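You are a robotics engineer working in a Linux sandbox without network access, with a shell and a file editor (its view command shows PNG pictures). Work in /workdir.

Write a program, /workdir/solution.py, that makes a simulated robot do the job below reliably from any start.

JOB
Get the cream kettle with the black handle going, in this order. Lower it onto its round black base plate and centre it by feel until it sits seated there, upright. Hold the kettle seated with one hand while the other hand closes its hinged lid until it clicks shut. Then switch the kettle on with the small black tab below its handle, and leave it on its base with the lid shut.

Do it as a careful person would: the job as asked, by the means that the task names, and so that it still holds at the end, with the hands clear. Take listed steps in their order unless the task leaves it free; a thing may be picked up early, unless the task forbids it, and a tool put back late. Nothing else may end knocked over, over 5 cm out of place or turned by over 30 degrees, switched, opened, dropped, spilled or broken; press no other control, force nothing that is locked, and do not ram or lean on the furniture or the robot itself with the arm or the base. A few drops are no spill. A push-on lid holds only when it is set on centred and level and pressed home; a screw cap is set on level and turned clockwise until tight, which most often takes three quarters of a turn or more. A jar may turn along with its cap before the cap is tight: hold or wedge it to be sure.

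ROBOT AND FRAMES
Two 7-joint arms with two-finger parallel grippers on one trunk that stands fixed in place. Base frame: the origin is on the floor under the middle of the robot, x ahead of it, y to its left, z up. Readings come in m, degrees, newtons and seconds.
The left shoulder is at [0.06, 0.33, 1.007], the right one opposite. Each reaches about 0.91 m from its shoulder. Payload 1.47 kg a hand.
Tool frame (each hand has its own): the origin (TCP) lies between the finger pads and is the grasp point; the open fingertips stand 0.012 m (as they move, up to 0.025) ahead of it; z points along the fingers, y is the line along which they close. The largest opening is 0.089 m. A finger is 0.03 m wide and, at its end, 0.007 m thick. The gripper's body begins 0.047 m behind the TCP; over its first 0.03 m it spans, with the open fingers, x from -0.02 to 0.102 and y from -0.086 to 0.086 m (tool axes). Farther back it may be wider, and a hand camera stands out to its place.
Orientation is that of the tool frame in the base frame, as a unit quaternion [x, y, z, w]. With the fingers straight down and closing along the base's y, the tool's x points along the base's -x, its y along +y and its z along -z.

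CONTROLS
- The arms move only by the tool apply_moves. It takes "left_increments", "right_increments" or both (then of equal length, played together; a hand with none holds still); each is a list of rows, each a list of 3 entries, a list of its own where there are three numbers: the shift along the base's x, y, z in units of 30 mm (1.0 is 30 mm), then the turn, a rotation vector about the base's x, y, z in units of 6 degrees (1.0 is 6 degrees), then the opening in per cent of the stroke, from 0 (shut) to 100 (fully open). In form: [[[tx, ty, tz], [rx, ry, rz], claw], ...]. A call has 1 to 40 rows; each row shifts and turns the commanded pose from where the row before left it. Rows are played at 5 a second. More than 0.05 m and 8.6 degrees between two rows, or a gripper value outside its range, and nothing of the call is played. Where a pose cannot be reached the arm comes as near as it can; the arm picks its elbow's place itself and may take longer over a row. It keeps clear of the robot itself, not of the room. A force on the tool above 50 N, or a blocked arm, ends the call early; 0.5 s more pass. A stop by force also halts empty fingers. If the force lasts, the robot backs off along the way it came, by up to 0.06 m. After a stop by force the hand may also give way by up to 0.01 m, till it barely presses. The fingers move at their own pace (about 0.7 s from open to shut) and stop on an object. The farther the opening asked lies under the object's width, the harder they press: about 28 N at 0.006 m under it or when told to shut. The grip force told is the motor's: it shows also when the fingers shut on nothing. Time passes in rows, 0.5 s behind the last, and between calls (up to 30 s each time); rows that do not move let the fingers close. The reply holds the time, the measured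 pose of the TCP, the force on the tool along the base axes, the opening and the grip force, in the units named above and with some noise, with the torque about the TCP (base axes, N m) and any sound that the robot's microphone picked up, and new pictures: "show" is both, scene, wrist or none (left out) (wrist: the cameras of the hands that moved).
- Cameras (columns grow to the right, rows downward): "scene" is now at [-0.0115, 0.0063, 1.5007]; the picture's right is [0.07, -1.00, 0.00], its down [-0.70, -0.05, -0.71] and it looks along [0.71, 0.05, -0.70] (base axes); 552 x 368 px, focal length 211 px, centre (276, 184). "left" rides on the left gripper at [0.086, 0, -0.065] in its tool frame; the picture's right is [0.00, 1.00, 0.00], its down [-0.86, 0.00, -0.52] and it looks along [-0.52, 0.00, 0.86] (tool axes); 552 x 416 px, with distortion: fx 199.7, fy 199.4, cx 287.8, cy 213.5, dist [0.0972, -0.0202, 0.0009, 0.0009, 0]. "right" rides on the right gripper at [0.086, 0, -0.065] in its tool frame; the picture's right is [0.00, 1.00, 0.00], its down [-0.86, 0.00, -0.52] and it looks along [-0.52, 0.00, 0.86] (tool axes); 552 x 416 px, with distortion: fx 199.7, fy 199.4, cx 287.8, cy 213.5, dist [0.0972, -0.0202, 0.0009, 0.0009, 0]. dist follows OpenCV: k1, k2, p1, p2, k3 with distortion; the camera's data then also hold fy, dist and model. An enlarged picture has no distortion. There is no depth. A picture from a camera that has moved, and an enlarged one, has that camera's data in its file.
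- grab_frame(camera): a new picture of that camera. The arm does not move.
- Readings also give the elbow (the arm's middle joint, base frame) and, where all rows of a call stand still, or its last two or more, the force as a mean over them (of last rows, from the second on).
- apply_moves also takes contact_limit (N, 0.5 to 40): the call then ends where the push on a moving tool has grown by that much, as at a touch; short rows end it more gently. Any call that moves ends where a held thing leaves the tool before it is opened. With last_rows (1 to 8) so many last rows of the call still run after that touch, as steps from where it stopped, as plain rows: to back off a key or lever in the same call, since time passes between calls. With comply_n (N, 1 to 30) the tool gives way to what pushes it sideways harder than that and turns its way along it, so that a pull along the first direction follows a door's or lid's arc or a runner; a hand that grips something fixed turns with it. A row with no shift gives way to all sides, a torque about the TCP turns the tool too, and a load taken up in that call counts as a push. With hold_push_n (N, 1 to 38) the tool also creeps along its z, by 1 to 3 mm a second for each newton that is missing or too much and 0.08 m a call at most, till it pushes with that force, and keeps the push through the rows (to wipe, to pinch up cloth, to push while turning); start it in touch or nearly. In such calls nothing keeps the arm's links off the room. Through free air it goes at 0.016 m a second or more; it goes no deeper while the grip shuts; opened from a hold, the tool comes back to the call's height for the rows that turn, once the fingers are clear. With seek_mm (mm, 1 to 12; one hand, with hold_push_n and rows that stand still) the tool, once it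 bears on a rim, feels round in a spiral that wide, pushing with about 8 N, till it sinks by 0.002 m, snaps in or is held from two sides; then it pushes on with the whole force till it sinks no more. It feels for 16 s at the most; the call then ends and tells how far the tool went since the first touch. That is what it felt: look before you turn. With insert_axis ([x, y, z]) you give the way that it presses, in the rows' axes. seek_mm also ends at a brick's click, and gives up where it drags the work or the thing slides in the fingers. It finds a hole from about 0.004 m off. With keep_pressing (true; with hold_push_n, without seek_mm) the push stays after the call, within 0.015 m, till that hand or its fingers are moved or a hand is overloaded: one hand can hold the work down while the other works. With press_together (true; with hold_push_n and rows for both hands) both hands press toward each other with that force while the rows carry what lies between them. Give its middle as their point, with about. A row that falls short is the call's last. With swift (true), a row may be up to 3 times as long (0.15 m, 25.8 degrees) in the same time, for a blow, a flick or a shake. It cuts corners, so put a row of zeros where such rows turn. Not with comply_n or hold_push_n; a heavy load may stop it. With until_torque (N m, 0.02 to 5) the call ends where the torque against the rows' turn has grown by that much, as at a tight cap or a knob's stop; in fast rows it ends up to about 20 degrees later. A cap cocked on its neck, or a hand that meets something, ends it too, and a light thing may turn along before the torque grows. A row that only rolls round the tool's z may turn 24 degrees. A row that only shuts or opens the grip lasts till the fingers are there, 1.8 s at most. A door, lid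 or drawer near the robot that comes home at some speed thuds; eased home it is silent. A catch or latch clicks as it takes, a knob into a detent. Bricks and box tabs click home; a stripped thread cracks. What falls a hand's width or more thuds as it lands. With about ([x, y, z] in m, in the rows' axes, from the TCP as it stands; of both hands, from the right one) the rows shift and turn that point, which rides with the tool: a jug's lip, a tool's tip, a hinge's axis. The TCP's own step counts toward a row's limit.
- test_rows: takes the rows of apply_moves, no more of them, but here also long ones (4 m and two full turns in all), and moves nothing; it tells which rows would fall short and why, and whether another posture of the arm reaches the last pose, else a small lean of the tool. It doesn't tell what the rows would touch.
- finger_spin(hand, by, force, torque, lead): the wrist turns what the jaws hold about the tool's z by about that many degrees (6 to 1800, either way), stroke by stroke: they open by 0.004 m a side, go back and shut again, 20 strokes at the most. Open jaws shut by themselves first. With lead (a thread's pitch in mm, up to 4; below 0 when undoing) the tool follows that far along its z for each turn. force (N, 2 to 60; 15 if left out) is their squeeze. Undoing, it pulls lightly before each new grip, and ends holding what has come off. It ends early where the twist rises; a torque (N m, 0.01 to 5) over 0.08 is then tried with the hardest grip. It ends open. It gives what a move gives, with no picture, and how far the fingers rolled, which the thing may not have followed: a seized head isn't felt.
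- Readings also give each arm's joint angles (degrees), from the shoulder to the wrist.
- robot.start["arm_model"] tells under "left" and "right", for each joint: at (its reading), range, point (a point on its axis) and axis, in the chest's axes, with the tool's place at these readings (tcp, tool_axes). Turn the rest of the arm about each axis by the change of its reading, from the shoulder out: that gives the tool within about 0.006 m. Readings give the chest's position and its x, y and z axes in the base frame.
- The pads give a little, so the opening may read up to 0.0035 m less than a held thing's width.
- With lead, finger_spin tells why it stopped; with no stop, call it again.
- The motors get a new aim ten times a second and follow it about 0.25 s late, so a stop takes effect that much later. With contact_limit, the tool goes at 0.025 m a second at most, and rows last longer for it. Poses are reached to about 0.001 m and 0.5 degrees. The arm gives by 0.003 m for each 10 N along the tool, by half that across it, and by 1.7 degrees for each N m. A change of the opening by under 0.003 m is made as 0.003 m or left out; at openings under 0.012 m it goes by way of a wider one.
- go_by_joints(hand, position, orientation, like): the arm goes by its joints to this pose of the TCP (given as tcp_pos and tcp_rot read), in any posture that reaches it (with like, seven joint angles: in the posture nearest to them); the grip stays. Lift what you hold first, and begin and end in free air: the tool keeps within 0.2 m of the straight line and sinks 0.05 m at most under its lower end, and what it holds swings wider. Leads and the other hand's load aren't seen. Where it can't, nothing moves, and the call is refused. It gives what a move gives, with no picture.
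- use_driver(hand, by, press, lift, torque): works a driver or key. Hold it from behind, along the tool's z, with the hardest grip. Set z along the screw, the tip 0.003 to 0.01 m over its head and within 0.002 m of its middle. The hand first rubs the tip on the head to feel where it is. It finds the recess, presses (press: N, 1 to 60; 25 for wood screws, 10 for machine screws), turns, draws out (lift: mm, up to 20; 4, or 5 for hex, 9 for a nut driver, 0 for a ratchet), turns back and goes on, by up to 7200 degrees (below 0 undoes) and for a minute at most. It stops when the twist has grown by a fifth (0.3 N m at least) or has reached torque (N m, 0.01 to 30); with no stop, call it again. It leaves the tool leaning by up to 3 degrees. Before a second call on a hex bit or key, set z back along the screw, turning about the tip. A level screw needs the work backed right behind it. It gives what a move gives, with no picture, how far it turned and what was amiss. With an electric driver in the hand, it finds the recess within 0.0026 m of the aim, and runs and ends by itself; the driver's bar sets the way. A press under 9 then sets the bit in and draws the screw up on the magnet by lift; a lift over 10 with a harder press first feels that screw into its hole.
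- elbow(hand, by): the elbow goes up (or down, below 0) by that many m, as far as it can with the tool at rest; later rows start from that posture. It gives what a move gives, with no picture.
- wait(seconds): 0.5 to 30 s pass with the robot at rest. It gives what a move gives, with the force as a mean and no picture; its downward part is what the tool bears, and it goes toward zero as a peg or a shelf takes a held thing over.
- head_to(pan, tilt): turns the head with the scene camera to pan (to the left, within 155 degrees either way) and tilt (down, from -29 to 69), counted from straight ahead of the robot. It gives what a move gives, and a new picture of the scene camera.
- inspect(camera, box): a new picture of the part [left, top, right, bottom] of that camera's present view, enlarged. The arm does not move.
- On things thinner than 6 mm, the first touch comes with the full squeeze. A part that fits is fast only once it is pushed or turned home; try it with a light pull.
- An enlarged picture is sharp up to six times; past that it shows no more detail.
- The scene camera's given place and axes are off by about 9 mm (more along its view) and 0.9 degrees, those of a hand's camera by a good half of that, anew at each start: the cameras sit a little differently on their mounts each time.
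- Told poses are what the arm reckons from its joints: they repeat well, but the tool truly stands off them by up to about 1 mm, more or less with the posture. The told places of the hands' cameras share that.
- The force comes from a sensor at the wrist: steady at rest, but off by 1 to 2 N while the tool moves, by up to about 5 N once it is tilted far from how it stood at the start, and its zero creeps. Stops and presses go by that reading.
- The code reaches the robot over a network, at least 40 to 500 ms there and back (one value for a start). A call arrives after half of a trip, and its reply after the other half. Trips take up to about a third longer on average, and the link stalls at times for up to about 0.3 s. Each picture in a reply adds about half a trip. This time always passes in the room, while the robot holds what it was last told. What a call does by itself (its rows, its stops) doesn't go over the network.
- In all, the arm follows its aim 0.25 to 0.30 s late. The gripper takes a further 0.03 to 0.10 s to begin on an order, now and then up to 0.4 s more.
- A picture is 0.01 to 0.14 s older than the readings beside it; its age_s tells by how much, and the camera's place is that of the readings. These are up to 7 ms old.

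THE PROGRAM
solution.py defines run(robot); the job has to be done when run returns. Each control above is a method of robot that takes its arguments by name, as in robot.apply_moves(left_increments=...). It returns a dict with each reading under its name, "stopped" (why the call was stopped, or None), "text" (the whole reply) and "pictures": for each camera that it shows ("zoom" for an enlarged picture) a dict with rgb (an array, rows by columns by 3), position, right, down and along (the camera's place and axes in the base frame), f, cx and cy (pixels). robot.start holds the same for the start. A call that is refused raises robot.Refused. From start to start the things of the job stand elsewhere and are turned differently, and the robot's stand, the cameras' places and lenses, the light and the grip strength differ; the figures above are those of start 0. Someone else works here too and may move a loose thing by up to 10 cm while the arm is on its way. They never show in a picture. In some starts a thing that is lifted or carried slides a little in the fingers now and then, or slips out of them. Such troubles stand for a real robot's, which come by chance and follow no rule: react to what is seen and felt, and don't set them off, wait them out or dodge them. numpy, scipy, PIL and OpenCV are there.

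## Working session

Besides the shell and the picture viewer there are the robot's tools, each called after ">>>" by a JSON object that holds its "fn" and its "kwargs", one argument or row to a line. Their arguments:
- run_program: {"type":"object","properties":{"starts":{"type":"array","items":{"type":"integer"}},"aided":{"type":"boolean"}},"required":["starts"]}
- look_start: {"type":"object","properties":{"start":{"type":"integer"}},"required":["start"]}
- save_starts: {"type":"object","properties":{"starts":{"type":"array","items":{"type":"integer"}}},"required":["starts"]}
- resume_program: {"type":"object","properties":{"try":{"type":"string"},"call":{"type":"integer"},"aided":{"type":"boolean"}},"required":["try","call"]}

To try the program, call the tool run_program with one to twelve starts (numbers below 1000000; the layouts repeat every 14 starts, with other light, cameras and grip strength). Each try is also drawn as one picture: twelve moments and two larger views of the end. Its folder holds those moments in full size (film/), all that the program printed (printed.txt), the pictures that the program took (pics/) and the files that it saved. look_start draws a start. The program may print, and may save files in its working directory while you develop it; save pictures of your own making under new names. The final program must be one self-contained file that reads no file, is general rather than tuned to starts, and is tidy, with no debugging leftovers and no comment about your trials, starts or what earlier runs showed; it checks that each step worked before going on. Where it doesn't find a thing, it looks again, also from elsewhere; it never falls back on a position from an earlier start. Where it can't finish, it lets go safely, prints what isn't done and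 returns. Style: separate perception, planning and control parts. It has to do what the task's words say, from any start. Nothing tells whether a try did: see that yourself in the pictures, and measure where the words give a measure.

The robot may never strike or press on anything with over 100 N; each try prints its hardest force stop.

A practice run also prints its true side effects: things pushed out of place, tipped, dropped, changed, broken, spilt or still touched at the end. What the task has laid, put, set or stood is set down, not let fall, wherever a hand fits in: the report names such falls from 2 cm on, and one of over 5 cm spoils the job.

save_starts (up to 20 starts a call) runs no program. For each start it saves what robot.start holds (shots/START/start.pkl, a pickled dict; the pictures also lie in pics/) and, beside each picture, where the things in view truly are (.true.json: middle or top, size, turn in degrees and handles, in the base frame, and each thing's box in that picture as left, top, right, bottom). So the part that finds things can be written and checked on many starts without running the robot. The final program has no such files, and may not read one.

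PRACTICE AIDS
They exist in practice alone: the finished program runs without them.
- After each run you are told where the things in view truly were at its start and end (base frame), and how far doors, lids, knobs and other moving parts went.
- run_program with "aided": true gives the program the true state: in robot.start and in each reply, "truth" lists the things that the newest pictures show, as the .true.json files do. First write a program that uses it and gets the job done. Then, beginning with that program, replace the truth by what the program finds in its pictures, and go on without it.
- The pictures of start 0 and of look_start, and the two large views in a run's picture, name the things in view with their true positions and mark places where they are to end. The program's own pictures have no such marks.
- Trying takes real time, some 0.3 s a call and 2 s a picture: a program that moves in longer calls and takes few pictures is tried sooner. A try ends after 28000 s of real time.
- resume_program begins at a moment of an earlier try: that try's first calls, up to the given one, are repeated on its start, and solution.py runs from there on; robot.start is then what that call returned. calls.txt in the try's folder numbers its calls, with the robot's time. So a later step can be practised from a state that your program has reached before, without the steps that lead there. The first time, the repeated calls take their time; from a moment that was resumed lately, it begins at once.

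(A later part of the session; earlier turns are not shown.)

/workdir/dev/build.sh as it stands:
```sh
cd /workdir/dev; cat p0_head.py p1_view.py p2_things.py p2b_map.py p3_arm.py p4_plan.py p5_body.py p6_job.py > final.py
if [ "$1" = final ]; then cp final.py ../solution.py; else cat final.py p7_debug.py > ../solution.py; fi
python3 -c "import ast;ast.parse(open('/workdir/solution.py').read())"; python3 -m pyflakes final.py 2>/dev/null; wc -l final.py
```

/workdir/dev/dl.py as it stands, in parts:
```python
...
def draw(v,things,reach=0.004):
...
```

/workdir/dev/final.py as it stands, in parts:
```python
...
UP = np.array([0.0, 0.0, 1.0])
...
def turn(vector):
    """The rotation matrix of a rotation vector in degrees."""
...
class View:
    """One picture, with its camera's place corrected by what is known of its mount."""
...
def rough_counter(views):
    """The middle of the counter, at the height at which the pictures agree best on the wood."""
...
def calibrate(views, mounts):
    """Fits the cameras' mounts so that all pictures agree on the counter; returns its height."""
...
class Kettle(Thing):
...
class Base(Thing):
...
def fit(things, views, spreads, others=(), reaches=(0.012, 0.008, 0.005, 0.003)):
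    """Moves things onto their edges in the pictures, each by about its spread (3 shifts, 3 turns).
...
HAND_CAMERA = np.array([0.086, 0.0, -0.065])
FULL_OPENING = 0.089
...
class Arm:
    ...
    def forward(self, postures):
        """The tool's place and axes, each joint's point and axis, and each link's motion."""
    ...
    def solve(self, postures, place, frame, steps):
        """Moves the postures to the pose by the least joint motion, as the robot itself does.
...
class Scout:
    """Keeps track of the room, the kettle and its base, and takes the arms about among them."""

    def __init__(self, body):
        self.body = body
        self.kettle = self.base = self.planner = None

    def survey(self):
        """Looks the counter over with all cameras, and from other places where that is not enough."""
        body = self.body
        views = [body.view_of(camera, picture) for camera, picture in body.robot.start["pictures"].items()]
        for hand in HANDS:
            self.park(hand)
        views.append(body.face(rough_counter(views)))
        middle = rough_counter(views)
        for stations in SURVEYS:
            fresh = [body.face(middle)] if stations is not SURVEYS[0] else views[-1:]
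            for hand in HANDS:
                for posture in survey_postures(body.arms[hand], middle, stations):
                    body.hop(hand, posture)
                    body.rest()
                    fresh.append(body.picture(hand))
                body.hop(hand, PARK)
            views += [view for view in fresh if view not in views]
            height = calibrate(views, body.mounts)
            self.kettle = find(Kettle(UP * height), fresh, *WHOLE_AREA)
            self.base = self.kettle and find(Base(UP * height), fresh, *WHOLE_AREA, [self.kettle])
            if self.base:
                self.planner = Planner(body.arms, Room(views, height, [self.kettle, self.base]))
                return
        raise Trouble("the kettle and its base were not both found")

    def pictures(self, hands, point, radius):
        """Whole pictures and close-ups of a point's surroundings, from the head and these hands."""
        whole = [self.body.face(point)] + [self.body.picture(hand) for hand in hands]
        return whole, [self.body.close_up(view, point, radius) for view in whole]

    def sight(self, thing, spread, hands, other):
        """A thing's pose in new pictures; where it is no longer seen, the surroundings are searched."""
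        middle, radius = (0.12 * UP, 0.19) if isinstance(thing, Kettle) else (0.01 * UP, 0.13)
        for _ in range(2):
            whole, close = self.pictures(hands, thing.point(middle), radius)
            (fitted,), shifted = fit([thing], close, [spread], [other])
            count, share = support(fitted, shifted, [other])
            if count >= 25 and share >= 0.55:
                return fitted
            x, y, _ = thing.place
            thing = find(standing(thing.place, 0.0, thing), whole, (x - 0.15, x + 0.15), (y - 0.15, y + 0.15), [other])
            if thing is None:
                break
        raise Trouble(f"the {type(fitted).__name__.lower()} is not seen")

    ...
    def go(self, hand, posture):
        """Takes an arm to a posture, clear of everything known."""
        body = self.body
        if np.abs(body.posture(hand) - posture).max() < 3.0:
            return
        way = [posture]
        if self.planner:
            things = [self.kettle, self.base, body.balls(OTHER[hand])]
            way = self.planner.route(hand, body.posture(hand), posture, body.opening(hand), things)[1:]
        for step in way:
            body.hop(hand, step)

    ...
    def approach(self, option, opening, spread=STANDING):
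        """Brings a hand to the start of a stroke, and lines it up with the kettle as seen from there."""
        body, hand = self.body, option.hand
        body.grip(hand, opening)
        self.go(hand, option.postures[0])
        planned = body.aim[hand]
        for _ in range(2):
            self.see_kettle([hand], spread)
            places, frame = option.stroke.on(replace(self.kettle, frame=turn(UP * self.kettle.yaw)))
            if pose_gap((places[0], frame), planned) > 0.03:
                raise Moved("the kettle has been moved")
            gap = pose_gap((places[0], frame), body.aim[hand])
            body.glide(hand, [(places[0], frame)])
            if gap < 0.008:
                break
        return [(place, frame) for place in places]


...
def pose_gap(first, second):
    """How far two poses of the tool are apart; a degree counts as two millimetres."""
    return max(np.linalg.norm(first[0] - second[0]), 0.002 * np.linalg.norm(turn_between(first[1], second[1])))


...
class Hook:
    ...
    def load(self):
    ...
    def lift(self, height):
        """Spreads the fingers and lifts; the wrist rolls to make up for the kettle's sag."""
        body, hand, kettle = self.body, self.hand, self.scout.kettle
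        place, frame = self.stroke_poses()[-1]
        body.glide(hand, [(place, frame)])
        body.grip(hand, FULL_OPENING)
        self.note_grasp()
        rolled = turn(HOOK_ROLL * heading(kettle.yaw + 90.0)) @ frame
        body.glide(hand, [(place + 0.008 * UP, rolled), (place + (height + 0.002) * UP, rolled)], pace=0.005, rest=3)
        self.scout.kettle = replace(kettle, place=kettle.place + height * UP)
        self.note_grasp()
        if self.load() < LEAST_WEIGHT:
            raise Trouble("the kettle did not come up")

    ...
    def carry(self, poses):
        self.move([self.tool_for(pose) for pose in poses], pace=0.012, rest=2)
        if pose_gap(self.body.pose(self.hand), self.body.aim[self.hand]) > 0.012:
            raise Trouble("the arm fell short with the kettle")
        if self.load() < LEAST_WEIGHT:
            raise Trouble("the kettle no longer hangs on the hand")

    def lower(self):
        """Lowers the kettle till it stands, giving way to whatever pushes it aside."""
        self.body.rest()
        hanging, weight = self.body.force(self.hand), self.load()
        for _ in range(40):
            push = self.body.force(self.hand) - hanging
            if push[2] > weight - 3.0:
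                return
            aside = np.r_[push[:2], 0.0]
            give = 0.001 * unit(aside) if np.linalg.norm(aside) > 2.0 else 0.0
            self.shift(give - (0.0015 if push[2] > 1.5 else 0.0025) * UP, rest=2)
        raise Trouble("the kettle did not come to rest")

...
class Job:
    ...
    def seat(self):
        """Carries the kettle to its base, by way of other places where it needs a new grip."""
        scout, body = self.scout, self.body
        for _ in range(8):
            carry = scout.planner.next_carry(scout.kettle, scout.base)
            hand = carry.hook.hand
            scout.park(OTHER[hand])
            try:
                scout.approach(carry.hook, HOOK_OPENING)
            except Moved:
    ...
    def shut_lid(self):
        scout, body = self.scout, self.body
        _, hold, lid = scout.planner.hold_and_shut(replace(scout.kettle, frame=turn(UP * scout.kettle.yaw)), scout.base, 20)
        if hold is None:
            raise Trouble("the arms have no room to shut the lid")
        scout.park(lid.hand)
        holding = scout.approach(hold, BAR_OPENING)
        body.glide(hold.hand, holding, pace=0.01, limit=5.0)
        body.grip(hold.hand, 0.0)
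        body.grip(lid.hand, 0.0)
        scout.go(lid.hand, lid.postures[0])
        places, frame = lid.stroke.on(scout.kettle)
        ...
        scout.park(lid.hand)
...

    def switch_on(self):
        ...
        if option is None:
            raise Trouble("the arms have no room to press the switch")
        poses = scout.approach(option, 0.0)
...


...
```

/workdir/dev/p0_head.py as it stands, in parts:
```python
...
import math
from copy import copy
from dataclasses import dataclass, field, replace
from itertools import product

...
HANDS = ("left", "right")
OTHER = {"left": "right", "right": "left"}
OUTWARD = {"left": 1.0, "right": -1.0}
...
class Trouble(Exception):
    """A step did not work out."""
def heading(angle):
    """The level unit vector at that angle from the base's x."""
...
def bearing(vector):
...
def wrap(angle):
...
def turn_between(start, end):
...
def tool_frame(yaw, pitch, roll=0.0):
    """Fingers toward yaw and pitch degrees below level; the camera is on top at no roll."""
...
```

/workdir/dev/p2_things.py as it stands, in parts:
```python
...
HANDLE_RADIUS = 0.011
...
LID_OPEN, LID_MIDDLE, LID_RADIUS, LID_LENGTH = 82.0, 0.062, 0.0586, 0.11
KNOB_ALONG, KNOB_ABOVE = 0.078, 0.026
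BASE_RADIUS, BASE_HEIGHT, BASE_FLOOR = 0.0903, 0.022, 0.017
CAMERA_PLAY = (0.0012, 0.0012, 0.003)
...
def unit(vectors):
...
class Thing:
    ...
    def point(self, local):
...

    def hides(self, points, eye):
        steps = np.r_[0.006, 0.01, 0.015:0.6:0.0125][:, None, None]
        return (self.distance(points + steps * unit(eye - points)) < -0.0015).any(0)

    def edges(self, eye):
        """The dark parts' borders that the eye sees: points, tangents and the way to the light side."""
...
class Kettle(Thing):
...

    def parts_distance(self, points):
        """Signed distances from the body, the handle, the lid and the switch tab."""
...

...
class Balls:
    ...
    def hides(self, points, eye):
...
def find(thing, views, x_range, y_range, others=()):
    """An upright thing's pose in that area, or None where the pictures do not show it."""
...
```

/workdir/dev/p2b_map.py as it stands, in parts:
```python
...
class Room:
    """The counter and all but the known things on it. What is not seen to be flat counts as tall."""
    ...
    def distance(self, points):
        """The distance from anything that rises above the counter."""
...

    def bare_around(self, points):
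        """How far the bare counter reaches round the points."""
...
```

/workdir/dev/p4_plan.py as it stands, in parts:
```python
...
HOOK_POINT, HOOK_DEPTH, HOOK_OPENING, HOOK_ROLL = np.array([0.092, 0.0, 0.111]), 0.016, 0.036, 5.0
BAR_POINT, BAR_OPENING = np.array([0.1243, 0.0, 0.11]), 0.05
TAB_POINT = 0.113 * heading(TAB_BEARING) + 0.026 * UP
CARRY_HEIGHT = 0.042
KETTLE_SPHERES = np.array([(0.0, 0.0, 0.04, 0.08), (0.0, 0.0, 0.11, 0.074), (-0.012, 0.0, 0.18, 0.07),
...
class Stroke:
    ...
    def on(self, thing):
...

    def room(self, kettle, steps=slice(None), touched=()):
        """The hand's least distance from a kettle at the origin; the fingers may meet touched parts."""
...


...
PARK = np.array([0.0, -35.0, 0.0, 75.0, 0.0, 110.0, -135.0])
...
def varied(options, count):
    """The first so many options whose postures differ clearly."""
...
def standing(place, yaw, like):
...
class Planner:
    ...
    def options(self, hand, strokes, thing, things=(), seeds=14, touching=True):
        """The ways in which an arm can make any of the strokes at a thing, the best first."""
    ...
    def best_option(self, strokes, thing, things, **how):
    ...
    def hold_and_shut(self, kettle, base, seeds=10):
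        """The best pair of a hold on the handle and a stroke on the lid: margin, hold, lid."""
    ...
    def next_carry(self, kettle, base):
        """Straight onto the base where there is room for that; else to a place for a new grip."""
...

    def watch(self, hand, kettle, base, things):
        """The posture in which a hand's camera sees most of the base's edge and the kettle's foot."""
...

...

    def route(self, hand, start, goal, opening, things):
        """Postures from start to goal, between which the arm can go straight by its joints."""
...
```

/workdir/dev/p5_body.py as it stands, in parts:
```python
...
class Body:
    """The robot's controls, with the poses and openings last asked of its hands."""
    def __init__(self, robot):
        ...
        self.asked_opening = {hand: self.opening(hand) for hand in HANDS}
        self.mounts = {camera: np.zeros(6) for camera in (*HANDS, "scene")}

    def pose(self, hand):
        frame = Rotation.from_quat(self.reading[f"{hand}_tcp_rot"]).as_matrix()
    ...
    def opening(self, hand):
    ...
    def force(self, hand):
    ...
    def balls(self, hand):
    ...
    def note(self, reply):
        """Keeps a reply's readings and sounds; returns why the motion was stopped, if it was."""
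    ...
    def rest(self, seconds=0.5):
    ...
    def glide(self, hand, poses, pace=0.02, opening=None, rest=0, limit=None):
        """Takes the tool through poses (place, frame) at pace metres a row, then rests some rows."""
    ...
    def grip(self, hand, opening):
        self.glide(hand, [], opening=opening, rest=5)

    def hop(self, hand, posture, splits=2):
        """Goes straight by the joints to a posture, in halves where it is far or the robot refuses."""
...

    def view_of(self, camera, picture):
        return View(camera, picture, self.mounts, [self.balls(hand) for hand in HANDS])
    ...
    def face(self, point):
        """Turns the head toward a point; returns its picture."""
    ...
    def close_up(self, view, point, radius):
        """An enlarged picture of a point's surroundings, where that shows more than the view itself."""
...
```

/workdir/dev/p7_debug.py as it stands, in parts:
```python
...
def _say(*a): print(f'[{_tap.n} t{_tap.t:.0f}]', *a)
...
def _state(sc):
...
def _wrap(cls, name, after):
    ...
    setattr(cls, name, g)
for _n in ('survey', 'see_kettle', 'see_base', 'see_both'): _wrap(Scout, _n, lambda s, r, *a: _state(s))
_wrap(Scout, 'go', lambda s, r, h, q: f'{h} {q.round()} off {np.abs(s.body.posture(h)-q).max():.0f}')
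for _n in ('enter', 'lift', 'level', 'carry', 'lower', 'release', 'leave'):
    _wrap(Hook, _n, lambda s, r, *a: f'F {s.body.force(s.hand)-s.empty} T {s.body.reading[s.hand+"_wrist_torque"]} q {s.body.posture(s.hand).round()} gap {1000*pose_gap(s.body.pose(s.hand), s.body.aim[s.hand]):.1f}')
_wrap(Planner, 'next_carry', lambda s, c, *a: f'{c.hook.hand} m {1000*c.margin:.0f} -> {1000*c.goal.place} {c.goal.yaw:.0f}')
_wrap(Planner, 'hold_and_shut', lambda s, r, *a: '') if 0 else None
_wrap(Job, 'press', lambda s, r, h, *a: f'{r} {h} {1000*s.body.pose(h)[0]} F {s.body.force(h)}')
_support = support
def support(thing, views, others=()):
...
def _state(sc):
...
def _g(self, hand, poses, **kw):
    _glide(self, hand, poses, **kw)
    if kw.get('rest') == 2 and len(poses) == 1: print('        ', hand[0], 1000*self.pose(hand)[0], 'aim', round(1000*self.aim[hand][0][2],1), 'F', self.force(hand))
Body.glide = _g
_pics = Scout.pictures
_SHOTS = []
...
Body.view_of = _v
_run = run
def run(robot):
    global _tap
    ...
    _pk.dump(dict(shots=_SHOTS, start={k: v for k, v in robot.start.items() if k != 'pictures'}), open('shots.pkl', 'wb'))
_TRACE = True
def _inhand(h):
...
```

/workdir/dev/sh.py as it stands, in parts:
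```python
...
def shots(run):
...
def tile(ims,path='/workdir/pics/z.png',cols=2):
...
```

```bash
cd /workdir/dev; cat > t23.py <<'E'
exec(open('sh.py').read())
print([round(1000*(pickle.load(open(f'/tmp/room{s}.pkl','rb'))[0].height-0.86),1) for s in range(14)])
ims=[]
for run in ('014_start4','016_start4','016_start12','016_start7','016_start8'):
    S=[s for s in shots(run) if len(s['close'])==3 and s['true'][0][2]<0.8775]
    for s in S:
        ax,yaw,tilt,bb=s['true']; out=[]
        for dz,zs in ((0,0.0002),(-0.003,0.0002),(0.003,0.0002)):
            K=Kettle(np.r_[s['K'].place[:2],0.876+dz],turn(UP*s['K'].yaw)); B=Base(np.r_[s['B'].place[:2],0.86+dz])
            (K,B),sv=fit([K,B],s['close'],[(0.006,0.006,zs,.1,.1,5),(0.005,0.005,zs,.1,.1,0)])
            out.append(1000*((K.place-B.place)-(ax-bb))[:2])
            if dz==0: e=1000*(K.place-ax),1000*(B.place-bb); keep=(K,B,sv)
        print(run,s['n'],'true',1000*(ax-bb)[:2],'err',*out,'K,B',*e)
    K,B,sv=keep; ims+=[draw(v,[K,B]) for v in sv if support(B,[v],[K])[0]>12][:1]
tile(ims,cols=3)
E
python3 t23.py
```

```text
[-0.4, -2.2, 1.4, 2.3, -2.6, 0.9, -4.4, -1.0, -1.7, -1.9, 2.5, 0.8, -3.4, 2.5]
014_start4 82 true [2.74 1.78] err [0.59 1.25] [2.38 1.21] [-2.44  1.3 ] K,B [-0.64 -1.01 -0.05] [-1.23 -2.26 -0.01]
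014_start4 88 true [2.74 1.78] err [0.53 1.54] [2.02 1.43] [-1.56  0.98] K,B [-0.69 -0.76 -0.06] [-1.22 -2.3  -0.01]
016_start4 92 true [1.16 1.27] err [0.57 0.36] [0.77 0.76] [ 0.15 -0.5 ] K,B [-1.39 -1.19 -0.02] [-1.96 -1.54 -0.01]
016_start4 98 true [1.16 1.27] err [0.37 0.  ] [ 0.9  -0.21] [-0.32 -0.16] K,B [-1.22 -0.77 -0.05] [-1.6  -0.78 -0.01]
016_start12 95 true [3.22 3.  ] err [-0.28 -1.51] [ 0.35 -1.05] [-2.1  -2.62] K,B [-0.68 -1.87 -0.04] [-0.4  -0.37 -0.02]
016_start12 125 true [1.61 1.11] err [ 0.11 -0.56] [ 0.51 -0.48] [ 0.36 -0.18] K,B [-0.31 -0.98 -0.05] [-0.42 -0.42 -0.01]
016_start12 131 true [1.61 1.11] err [-0.44 -0.59] [-0.31 -0.63] [-1.29 -0.63] K,B [-0.31 -0.92 -0.06] [ 0.13 -0.33 -0.01]
016_start7 89 true [4.27 3.27] err [-1.18 -1.46] [-1.43 -1.08] [-1.73 -2.  ] K,B [-1.26 -1.81  0.01] [-0.08 -0.35 -0.01]
016_start7 95 true [4.27 3.27] err [-1.29 -1.34] [-1.37 -1.14] [-1.2  -1.54] K,B [-1.09 -1.64 -0.01] [ 0.19 -0.31 -0.02]
016_start8 89 true [-1.93 -0.3 ] err [ 2.9  -0.24] [ 2.9 -0.1] [ 2.73 -0.37] K,B [-0.68  0.79 -0.03] [-3.58  1.03 -0.  ]
016_start8 95 true [-1.93 -0.3 ] err [0.31 0.83] [0.33 0.95] [0.39 0.58] K,B [-0.63  0.7  -0.07] [-0.94 -0.13  0.01]
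```

View /workdir/pics/z.png

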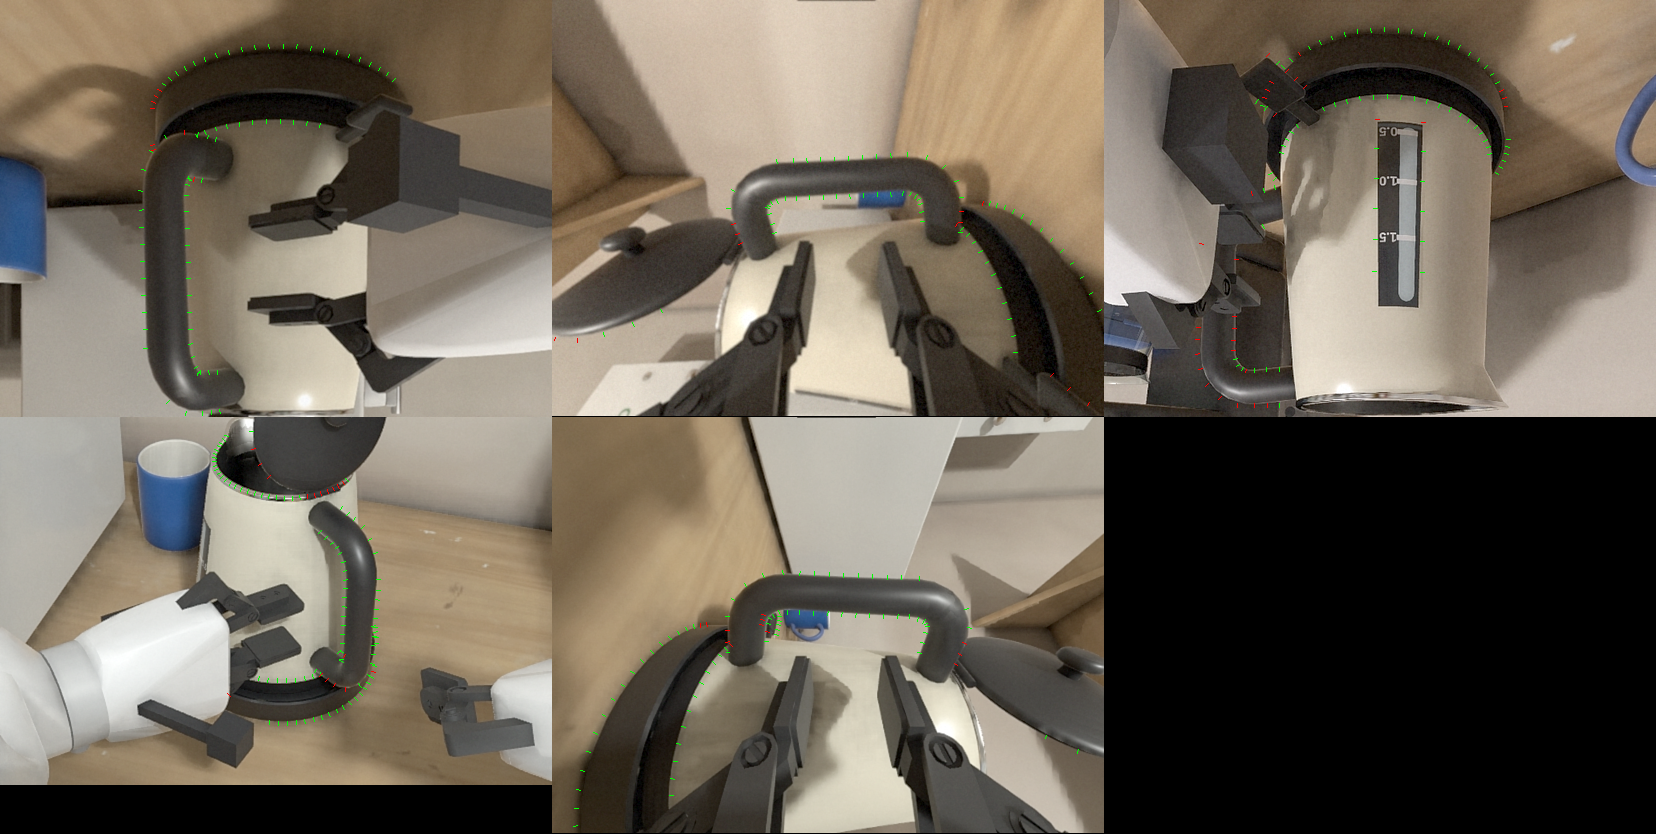

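```bash
cd /workdir/dev; python3 - <<'E'
s=open('p2_things.py').read()
s=s.replace("0.0903, 0.022, 0.017","0.0903, 0.022, 0.016")
s=s.replace('''    def parts_distance(self''','''    def upright(self):
        return replace(self, frame=turn(UP * self.yaw))

    def parts_distance(self''')
open('p2_things.py','w').write(s)
s=open('p2b_map.py').read()
s=s.replace('''    def bare_around(''','''    def hides(self, points, eye):
        shares = np.linspace(0.1, 0.95, 24)[:, None, None]
        return (self.distance(points + shares * (eye - points)) < 0).any(0)

    def bare_around(''')
open('p2b_map.py','w').write(s)
s=open('p4_plan.py').read()
s=s.replace("CARRY_HEIGHT = 0.042","CARRY_HEIGHT = 0.039")
a=s.index('    def watch(self'); b=s.index('    def route(self')
s=s[:a]+'''    def lookouts(self, hand, kettle, base, things):
        """Postures in which a hand's camera sees much of the base's edge and the kettle's foot."""
        def sight(option):
            places, frame = option.stroke.on(Thing(base.place))
            eye, rating = places[0] + frame @ HAND_CAMERA, option.margin
            for thing, other in ((base, kettle), (kettle, base)):
                points = thing.edges(eye)[0]
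                points = points[points[:, 2] < thing.place[2] + 0.03]
                hidden = [blocker.hides(points, eye) for blocker in (other, self.room, *things)]
                rating *= np.sum(~np.any(hidden, axis=0))
            return rating / np.linalg.norm(eye - base.place)

        firsts = {}
        for option in self.options(hand, self.watches, Thing(base.place), [kettle, base, *things], 6, False):
            firsts.setdefault(id(option.stroke), option)
        return [option.postures[0] for option in varied(sorted(firsts.values(), key=sight, reverse=True), 3)]

'''+s[b:]
s=s.replace('''    def room(self, kettle, steps''','''    def poses(self, thing):
        places, frame = self.on(thing)
        return [(place, frame) for place in places]

    def room(self, kettle, steps''')
open('p4_plan.py','w').write(s)
s=open('p5_body.py').read()
s=s.replace("opening=opening, rest=5)","opening=opening, rest=3)")
a=s.index('    def hop(self'); b=s.index('    def view_of(')
s=s[:a]+'''    def hop(self, hand, posture, splits=3):
        """Goes straight by the joints to a posture, in halves where it is far or the robot refuses."""
        here = self.posture(hand)
        places = self.arms[hand].forward(np.linspace(here, posture, 3))[0]
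        change, bulge = np.abs(posture - here), np.linalg.norm(places[1] - (places[0] + places[2]) / 2)
        if change[:4].max() <= 50.0 and change.max() <= 120.0 and bulge < 0.045:
            place, frame = self.arms[hand].pose(posture)
            try:
                stopped = self.note(self.robot.go_by_joints(
                    hand=hand, position=place.tolist(), like=posture.tolist(),
                    orientation=Rotation.from_matrix(frame).as_quat().tolist()))
            except self.robot.Refused as refusal:
                if not splits:
                    raise Trouble(f"the {hand} arm refused a way: {refusal}") from refusal
                splits -= 1
            else:
                self.aim[hand] = self.pose(hand) if stopped else (place, frame)
                if stopped:
                    raise Trouble(f"the {hand} arm was stopped: {stopped}")
                if np.abs(posture - self.posture(hand)).max() > 35.0:
                    raise Trouble(f"the {hand} arm took another posture")
                return
        self.hop(hand, (here + posture) / 2, splits)
        self.hop(hand, posture, splits)

    def press(self, hand, lowest, most, since):
        """Pushes down in small steps till it has touched and something has clicked since that sound.

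        It goes no lower and no harder than told. Returns whether it touched and heard a click."""
        self.rest()
        free, touched = self.force(hand), False
        for _ in range(70):
            self.shift(hand, -0.002 * UP, rest=2)
            push = (self.force(hand) - free)[2]
            clicked = any("click" in sound for sound in self.sounds[since:])
            touched = touched or push > 1.2
            if (touched and clicked) or push > most or self.pose(hand)[0][2] < lowest:
                break
        return touched, clicked

'''+s[b:]
open('p5_body.py','w').write(s)
E
cat > p6_job.py <<'E'


# ======================================================================================
# Control: looking and going about
# ======================================================================================

# Places for a hand to look from: bearing off the counter's middle, reach, rise, pitch and wrist roll.
SURVEYS = (((-10.0, 0.33, 0.285, 75.0, -165.0), (0.0, 0.56, 0.295, 55.0, 0.0), (35.0, 0.37, 0.32, 80.0, 125.0)),
           ((-15.0, 0.45, 0.3, 65.0, -30.0), (15.0, 0.48, 0.3, 60.0, 160.0), (25.0, 0.42, 0.32, 70.0, 30.0)))
WHOLE_AREA = ((0.25, 1.0), (-0.8, 0.8))
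# How far a thing may be from where it is expected: three shifts and three turns.
STANDING = (0.006, 0.006, 0.004, 0.3, 0.3, 4.0)
HANGING = (0.006, 0.006, 0.006, 3.0, 3.0, 5.0)
SEATED = (0.006, 0.006, 0.0004, 0.15, 0.15, 4.0)
LYING = (0.005, 0.005, 0.002, 0.1, 0.1, 0.0)
LEVEL = np.array([1.0, 1.0, 0.0])


def survey_postures(arm, middle, stations):
    facing = bearing(middle - arm.shoulder)
    for aside, reach, rise, pitch, roll in stations:
        yaw = facing + OUTWARD[arm.hand] * aside
        guess = [-OUTWARD[arm.hand] * yaw, -10.0, 0.0, 70.0, 0.0, 70.0, 0.0]
        place = arm.shoulder + reach * heading(yaw) + rise * UP
        yield np.r_[arm.solve(guess, place, tool_frame(yaw, pitch), 30)[0][0, :6], roll]


def pose_gap(first, second):
    """How far two poses of the tool are apart; a degree counts as two millimetres."""
    return max(np.linalg.norm(first[0] - second[0]), 0.002 * np.linalg.norm(turn_between(first[1], second[1])))


class Scout:
    """Keeps track of the room, the kettle and its base, and takes the arms about among them."""

    def __init__(self, body):
        self.body, self.stations = body, cycle(SURVEYS)
        self.kettle = self.base = self.planner = None

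    def survey(self):
        """Looks the counter over with all cameras, each time from other places than the last."""
        body, stations = self.body, next(self.stations)
        early = [View(camera, picture, body.mounts, body.first_balls)
                 for camera, picture in body.robot.start["pictures"].items()]
        views = [body.face(rough_counter(early))]
        middle = rough_counter(early + views)
        for hand in HANDS:
            for posture in survey_postures(body.arms[hand], middle, stations):
                body.hop(hand, posture)
                body.rest()
                views.append(body.picture(hand))
            body.hop(hand, PARK)
        height = calibrate(early + views, body.mounts)
        kettle = find(Kettle(UP * height, lid=self.kettle.lid if self.kettle else LID_OPEN), views, *WHOLE_AREA)
        base = kettle and find(Base(UP * height), views, *WHOLE_AREA, [kettle])
        if base is None:
            raise Trouble("the kettle and its base were not both found")
        room = Room(views if self.planner else early + views, height, [kettle, base])
        self.kettle, self.base, self.planner = kettle, base, Planner(body.arms, room)

    def pictures(self, hands, point, radius):
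        """Whole pictures and close-ups of a point's surroundings, from the head and these hands."""
        whole = [self.body.face(point)] + [self.body.picture(hand) for hand in hands]
        return whole, [self.body.close_up(view, point, radius) for view in whole]

    def sight(self, thing, spread, hands, other):
        """A thing's pose in new pictures; where it is no longer seen, the surroundings are searched."""
        middle, radius = (0.12 * UP, 0.19) if isinstance(thing, Kettle) else (0.01 * UP, 0.13)
        for _ in range(2):
            whole, close = self.pictures(hands, thing.point(middle), radius)
            (fitted,), shifted = fit([thing], close, [spread], [other])
            count, share = support(fitted, shifted, [other])
            if count >= 25 and share >= 0.55:
                return fitted
            x, y, _ = thing.place
            thing = find(standing(thing.place, 0.0, thing), whole, (x - 0.15, x + 0.15), (y - 0.15, y + 0.15), [other])
            if thing is None:
                break
        raise Trouble(f"the {type(fitted).__name__.lower()} is not seen")

    def see_kettle(self, hands=(), spread=STANDING):
        self.kettle = self.sight(self.kettle, spread, hands, self.base)

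    def see_base(self):
        self.base = self.sight(self.base, LYING, (), self.kettle)

    def see_both(self, hands, resting=False):
        """Looks at the kettle's foot and the base together; returns whether both were seen."""
        close = self.pictures(hands, self.base.place + 0.06 * UP, 0.17)[1]
        (kettle, base), shifted = fit([self.kettle, self.base], close, [HANGING, LYING])
        if resting and kettle.tilt < 1.5:
            kettle = standing(kettle.place * LEVEL + (base.place[2] + BASE_FLOOR) * UP, kettle.yaw, kettle)
            (kettle, base), shifted = fit([kettle, base], close, [SEATED, SEATED[:5] + (0.0,)])
        found = [support(kettle, shifted, [base]), support(base, shifted, [kettle])]
        if any(count < 12 or share < 0.5 for count, share in found):
            return False
        self.kettle, self.base = kettle, base
        return True

    def watch(self, hand, resting=False):
        """Takes a free hand to a place from which it sees the kettle's foot and the base."""
        for posture in self.planner.lookouts(hand, self.kettle, self.base, [self.body.balls(OTHER[hand])]):
            self.go(hand, posture)
            if self.see_both(HANDS, resting):
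                return
        raise Trouble("the kettle and its base are not seen together")

    def off_seat(self):
        """The shift that would bring the kettle onto the middle of its base."""
        return self.base.place + UP * BASE_FLOOR - self.kettle.place

    def go(self, hand, posture):
        """Takes an arm to a posture, clear of everything known."""
        body, way = self.body, [posture]
        if np.abs(body.posture(hand) - posture).max() < 3.0:
            return
        if self.planner:
            things = [self.kettle, self.base, body.balls(OTHER[hand])]
            way = self.planner.route(hand, body.posture(hand), posture, body.opening(hand), things)[1:]
        for step in way:
            body.hop(hand, step)

    def park(self, *hands):
        for hand in hands:
            self.go(hand, PARK)

    def approach(self, option, opening):
        """Brings a hand to the start of a stroke and lines it up with the kettle as seen from there."""
        body, hand = self.body, option.hand
        body.grip(hand, opening)
        self.go(hand, option.postures[0])
        planned = body.aim[hand]
        for _ in range(2):
            self.see_kettle([hand])
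            poses = option.stroke.poses(self.kettle.upright())
            if pose_gap(poses[0], planned) > 0.025:
                raise Trouble("the kettle has been moved")
            gap = pose_gap(poses[0], body.aim[hand])
            body.glide(hand, poses[:1])
            if gap < 0.008:
                break
        return poses


# ======================================================================================
# Control: carrying the kettle
# ======================================================================================

LEAST_WEIGHT, RESTING_LOAD = 9.0, 3.0


class Hook:
    """A hand in the handle's loop. While the kettle hangs on it, its known pose follows the hand."""

    def __init__(self, scout, option):
        self.scout, self.body, self.hand, self.stroke = scout, scout.body, option.hand, option.stroke
        self.empty, self.grasp, self.trail = self.body.force(self.hand), None, []

    def stroke_poses(self):
        return self.stroke.poses(self.scout.kettle.upright())

    def load(self):
        return (self.empty - self.body.force(self.hand))[2]

    def note_grasp(self):
        place, frame = self.body.pose(self.hand)
        self.grasp = (self.scout.kettle.place - place) @ frame, frame.T @ self.scout.kettle.frame

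    def move(self, poses, **how):
        try:
            self.body.glide(self.hand, poses, **how)
        finally:
            place, frame = self.body.pose(self.hand)
            self.scout.kettle = replace(self.scout.kettle, place=place + frame @ self.grasp[0],
                                        frame=frame @ self.grasp[1])

    def shift(self, by, **how):
        place, frame = self.body.aim[self.hand]
        self.move([(place + by, frame)], **how)

    def enter(self):
        self.body.glide(self.hand, self.stroke_poses(), pace=0.01, limit=5.0, rest=2)
        self.empty = self.body.force(self.hand)
        if pose_gap(self.body.pose(self.hand), self.body.aim[self.hand]) > 0.005:
            raise Trouble("the fingers did not get into the handle")

    def lift(self, height):
        """Spreads the fingers and lifts; the wrist rolls to make up for the kettle's sag."""
        body, hand, kettle = self.body, self.hand, self.scout.kettle
        place, frame = self.stroke_poses()[-1]
        body.glide(hand, [(place, frame)])
        self.note_grasp()
        body.grip(hand, FULL_OPENING)
        rolled = turn(HOOK_ROLL * heading(kettle.yaw + 90.0)) @ frame
        self.move([(place + 0.008 * UP, rolled), (place + (height + 0.003) * UP, rolled)], pace=0.005, rest=3)
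        self.scout.kettle = replace(kettle, place=kettle.place + height * UP)
        self.note_grasp()
        if self.load() < LEAST_WEIGHT:
            raise Trouble("the kettle did not come up")
        self.scout.see_kettle([hand], HANGING)
        self.note_grasp()

    def carry(self, poses):
        """Takes the kettle through poses, keeping the wrist's roll and allowing for the arm's sag."""
        place, frame = self.body.aim[self.hand]
        kettle, way = self.scout.kettle, []
        for pose in poses:
            turned = turn(UP * wrap(pose.yaw - kettle.yaw))
            way.append((pose.place + turned @ (place - kettle.place), turned @ frame))
        for first in range(0, len(way), 4):
            self.trail.append(self.body.aim[self.hand])
            self.move(way[first:first + 4], pace=0.006, limit=6.0, rest=2)
            self.trail += way[first:first + 4]
            if pose_gap(self.body.pose(self.hand), self.body.aim[self.hand]) > 0.014:
                raise Trouble("the arm fell short with the kettle")
            if self.load() < LEAST_WEIGHT:
                raise Trouble("the kettle no longer hangs freely")

    def set_down(self, floor):
        """Lowers the kettle till it stands, giving way to whatever pushes it aside, and lets it go."""
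        self.body.rest()
        hanging = self.body.force(self.hand)
        if self.load() > LEAST_WEIGHT:
            self.shift(min(0.0, floor + 0.01 - self.scout.kettle.place[2]) * UP, pace=0.004, rest=2)
        for _ in range(40):
            if self.load() < RESTING_LOAD:
                break
            push = self.body.force(self.hand) - hanging
            give = 0.001 * unit(push * LEVEL) if np.linalg.norm(push[:2]) > 2.0 else 0.0
            self.shift(give - (0.0015 if push[2] > 1.5 else 0.0025) * UP, rest=2)
        else:
            raise Trouble("the kettle did not come to rest")
        self.body.grip(self.hand, HOOK_OPENING)
        self.grasp, self.trail = None, []
        self.body.glide(self.hand, self.stroke_poses()[-1:], pace=0.005)

    def withdraw(self):
        """Takes the hand out; a kettle that still hangs on it first goes back to where it stood."""
        if self.grasp is not None:
            self.body.rest()
            if self.load() > LEAST_WEIGHT:
                with suppress(Trouble):
                    self.move(self.trail[::-1], pace=0.006, limit=6.0)
            self.set_down(self.scout.base.place[2] + BASE_HEIGHT)
        place, frame = self.body.aim[self.hand]
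        depth = max(0.0, (place - self.stroke_poses()[0][0]) @ frame[:, 2])
        self.body.shift(self.hand, -depth * frame[:, 2], pace=0.01)


# ======================================================================================
# Control: the job
# ======================================================================================

WELL_CENTRED, WITHIN_RIM = 0.003, 0.0065
ATTEMPTS = 8


class Job:
    """The three steps, each of which checks its own result and leaves the hands in free air."""

    def __init__(self, robot):
        self.body = Body(robot)
        self.scout = Scout(self.body)
        self.seated = self.lid_shut = self.switched_on = False

    def left_to_do(self):
        steps = {"seat the kettle on its base": self.seated, "shut the lid": self.lid_shut,
                 "switch the kettle on": self.switched_on}
        return [step for step, done in steps.items() if not done]

    def take_stock(self):
        """Parks the hands and sees where the kettle and its base are now."""
        scout = self.scout
        scout.park(*HANDS)
        if scout.planner is None:
            scout.survey()
            return
        try:
            scout.see_kettle(spread=STANDING if self.seated else HANGING)
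            if np.linalg.norm(scout.off_seat()) > 0.05:
                scout.see_base()
        except Trouble:
            scout.survey()
        if np.linalg.norm(scout.off_seat()[:2]) > 2 * WITHIN_RIM:
            self.seated = self.switched_on = False

    def seat(self):
        """Carries the kettle to its base, by way of other places where it needs a new grip."""
        scout = self.scout
        for _ in range(5):
            carry = scout.planner.next_carry(scout.kettle.upright(), scout.base)
            hand = carry.hook.hand
            scout.park(OTHER[hand])
            scout.approach(carry.hook, HOOK_OPENING)
            hook = Hook(scout, carry.hook)
            try:
                hook.enter()
                hook.lift(scout.base.place[2] + CARRY_HEIGHT - scout.kettle.place[2])
                hook.carry(carry.poses)
                if scout.base.distance(carry.goal.place) < 0:
                    self.centre(hook)
                    return
                hook.set_down(carry.goal.place[2])
            finally:
                hook.withdraw()
            scout.see_kettle([hand])
        raise Trouble("the kettle did not get to its base")

    def centre(self, hook):
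        """Lowers the kettle onto its base; where it sits off the middle, it is lifted and set anew."""
        scout, watcher, allowance = self.scout, OTHER[hook.hand], np.zeros(3)
        for tolerance in (WELL_CENTRED, WELL_CENTRED, 0.0045, WITHIN_RIM):
            if hook.grasp is None:
                hook.lift(0.016)
            if not (allowance.any() and scout.see_both(HANDS)):
                scout.watch(watcher)
            hook.note_grasp()
            hook.shift((scout.off_seat() + allowance) * LEVEL, pace=0.004)
            hook.set_down(scout.base.place[2] + BASE_FLOOR)
            if not scout.see_both(HANDS, resting=True):
                scout.watch(watcher, resting=True)
            miss = scout.off_seat() * LEVEL
            if np.linalg.norm(miss) < tolerance and scout.kettle.tilt < 1.5:
                self.seated = True
                return
            allowance = np.clip(allowance + 0.6 * miss, -0.004, 0.004)
        raise Trouble("the kettle does not sit in the middle of its base")

    def shut_lid(self):
        """Holds the kettle by its handle while the other hand tips the lid and presses it home."""
        scout, body = self.scout, self.body
        _, hold, lid = scout.planner.hold_and_shut(scout.kettle.upright(), scout.base, 24)
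        if hold is None:
            self.seated = False
            raise Trouble("the arms have no room to shut the lid")
        scout.park(lid.hand)
        holding = scout.approach(hold, BAR_OPENING)
        try:
            body.glide(hold.hand, holding, pace=0.01, limit=5.0)
            body.grip(hold.hand, 0.0)
            self.check_hold(hold.hand)
            self.push_lid(lid)
            self.check_hold(hold.hand)
        finally:
            body.grip(hold.hand, BAR_OPENING)
            body.glide(hold.hand, holding[:1], pace=0.01)
        scout.park(lid.hand, hold.hand)

    def check_hold(self, hand):
        if not 1.2 * HANDLE_RADIUS < self.body.opening(hand) < 3.0 * HANDLE_RADIUS:
            raise Trouble("the hand does not hold the handle")

    def push_lid(self, option):
        scout, body, hand = self.scout, self.body, option.hand
        body.grip(hand, 0.0)
        scout.go(hand, option.postures[0])
        poses, since = option.stroke.poses(scout.kettle.upright()), len(body.sounds)
        try:
            body.glide(hand, poses, pace=0.006, limit=8.0)
            scout.kettle = replace(scout.kettle, lid=0.0)
            self.lid_shut = all(body.press(hand, poses[-1][0][2] - 0.045, 43.0, since))
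        finally:
            place, frame = body.aim[hand]
            body.glide(hand, [(place * LEVEL + poses[3][0][2] * UP, frame)] if place[2] < poses[3][0][2] else [], pace=0.01)
        if not self.lid_shut:
            raise Trouble("the lid did not click")

    def switch_on(self):
        """Presses the tab down, then feels for it once more to be sure that it has stayed down."""
        scout, body = self.scout, self.body
        option = scout.planner.best_option(scout.planner.switches, scout.kettle.upright(), [scout.base], seeds=30)
        if option is None:
            self.seated = False
            raise Trouble("the arms have no room to press the switch")
        hand, poses = option.hand, scout.approach(option, 0.0)
        try:
            body.glide(hand, poses[:2], pace=0.01, limit=5.0)
            if not body.press(hand, poses[2][0][2] - 0.008, 25.0, len(body.sounds))[1]:
                raise Trouble("the switch did not click")
            level = body.pose(hand)[0][2]
            body.glide(hand, poses[1:2], pace=0.005, rest=5)
            if any(body.press(hand, level + 0.003, 3.0, len(body.sounds))):
                self.seated = False
                raise Trouble("the switch did not stay down")
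            self.switched_on = True
        finally:
            body.glide(hand, poses[1::-1], pace=0.01)

    def work(self):
        self.take_stock()
        if not self.seated:
            self.seat()
        if not self.lid_shut:
            self.shut_lid()
        if not self.switched_on:
            self.switch_on()
        self.take_stock()


def run(robot):
    job, failures = Job(robot), (Trouble, robot.Refused, ValueError)
    for _ in range(ATTEMPTS):
        try:
            job.work()
        except failures as trouble:
            print(f"Setback: {trouble}.")
        else:
            if not job.left_to_do():
                break
    for hand in HANDS:
        with suppress(*failures):
            job.scout.park(hand)
    left = job.left_to_do()
    print(f"Not done: {', '.join(left)}." if left else "The kettle is on its base, shut and switched on.")
E
python3 - <<'E'
h=open('p0_head.py').read().replace("from itertools import product","from itertools import cycle, product").replace("from copy import copy","from contextlib import suppress\nfrom copy import copy"); open('p0_head.py','w').write(h)
s=open('p5_body.py').read().replace('''(*HANDS, "scene")}
''','''(*HANDS, "scene")}
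        self.first_balls = [self.balls(hand) for hand in HANDS]
'''); open('p5_body.py','w').write(s)
d=open('p7_debug.py').read()
d=d[:d.index('_TRACE = True')]
d=d.replace("_T = {}\n","_T = {}\n_out = open('log.txt', 'w')\n_print = print\ndef print(*a):\n    _print(*a, file=_out, flush=True)\n    if str(a[0]).startswith(('Setback', 'Not done', 'The kettle is', 'Traceback')): _print(*a)\n")
d=d.replace("('enter', 'lift', 'level', 'carry', 'lower', 'release', 'leave')","('enter', 'lift', 'carry', 'set_down', 'withdraw')")
d=d.replace("_wrap(Job, 'press', lambda s, r, h, *a: f'{r} {h} {1000*s.body.pose(h)[0]} F {s.body.force(h)}')","_wrap(Body, 'press', lambda s, r, h, *a: f'{r} {h} {1000*s.pose(h)[0]} F {s.force(h)}')\n_wrap(Job, 'check_hold', lambda s, r, h: f'{s.body.opening(h)} F {s.body.force(h)}')")
d=d.replace("_wrap(Planner, 'hold_and_shut', lambda s, r, *a: '') if 0 else None\n","")
d=d.replace("lambda s, r, *a: _state(s))","lambda s, r, *a: f'{r if r is not None else \"\"} ' + _state(s))")
d=d.replace("if kw.get('rest') == 2 and len(poses) == 1:","if kw.get('rest') == 2:")
d=d.replace("_run = run\n","""_hs = Planner.hold_and_shut
def _h(self, k, b, seeds=10):
    r = _hs(self, k, b, seeds)
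    if seeds > 10: _say('hold_and_shut', round(1000*r[0]), r[1] and r[1].hand)
    return r
Planner.hold_and_shut = _h
_run = run
""")
open('p7_debug.py','w').write(d)
E
bash build.sh
```

```text
1661 final.py
```

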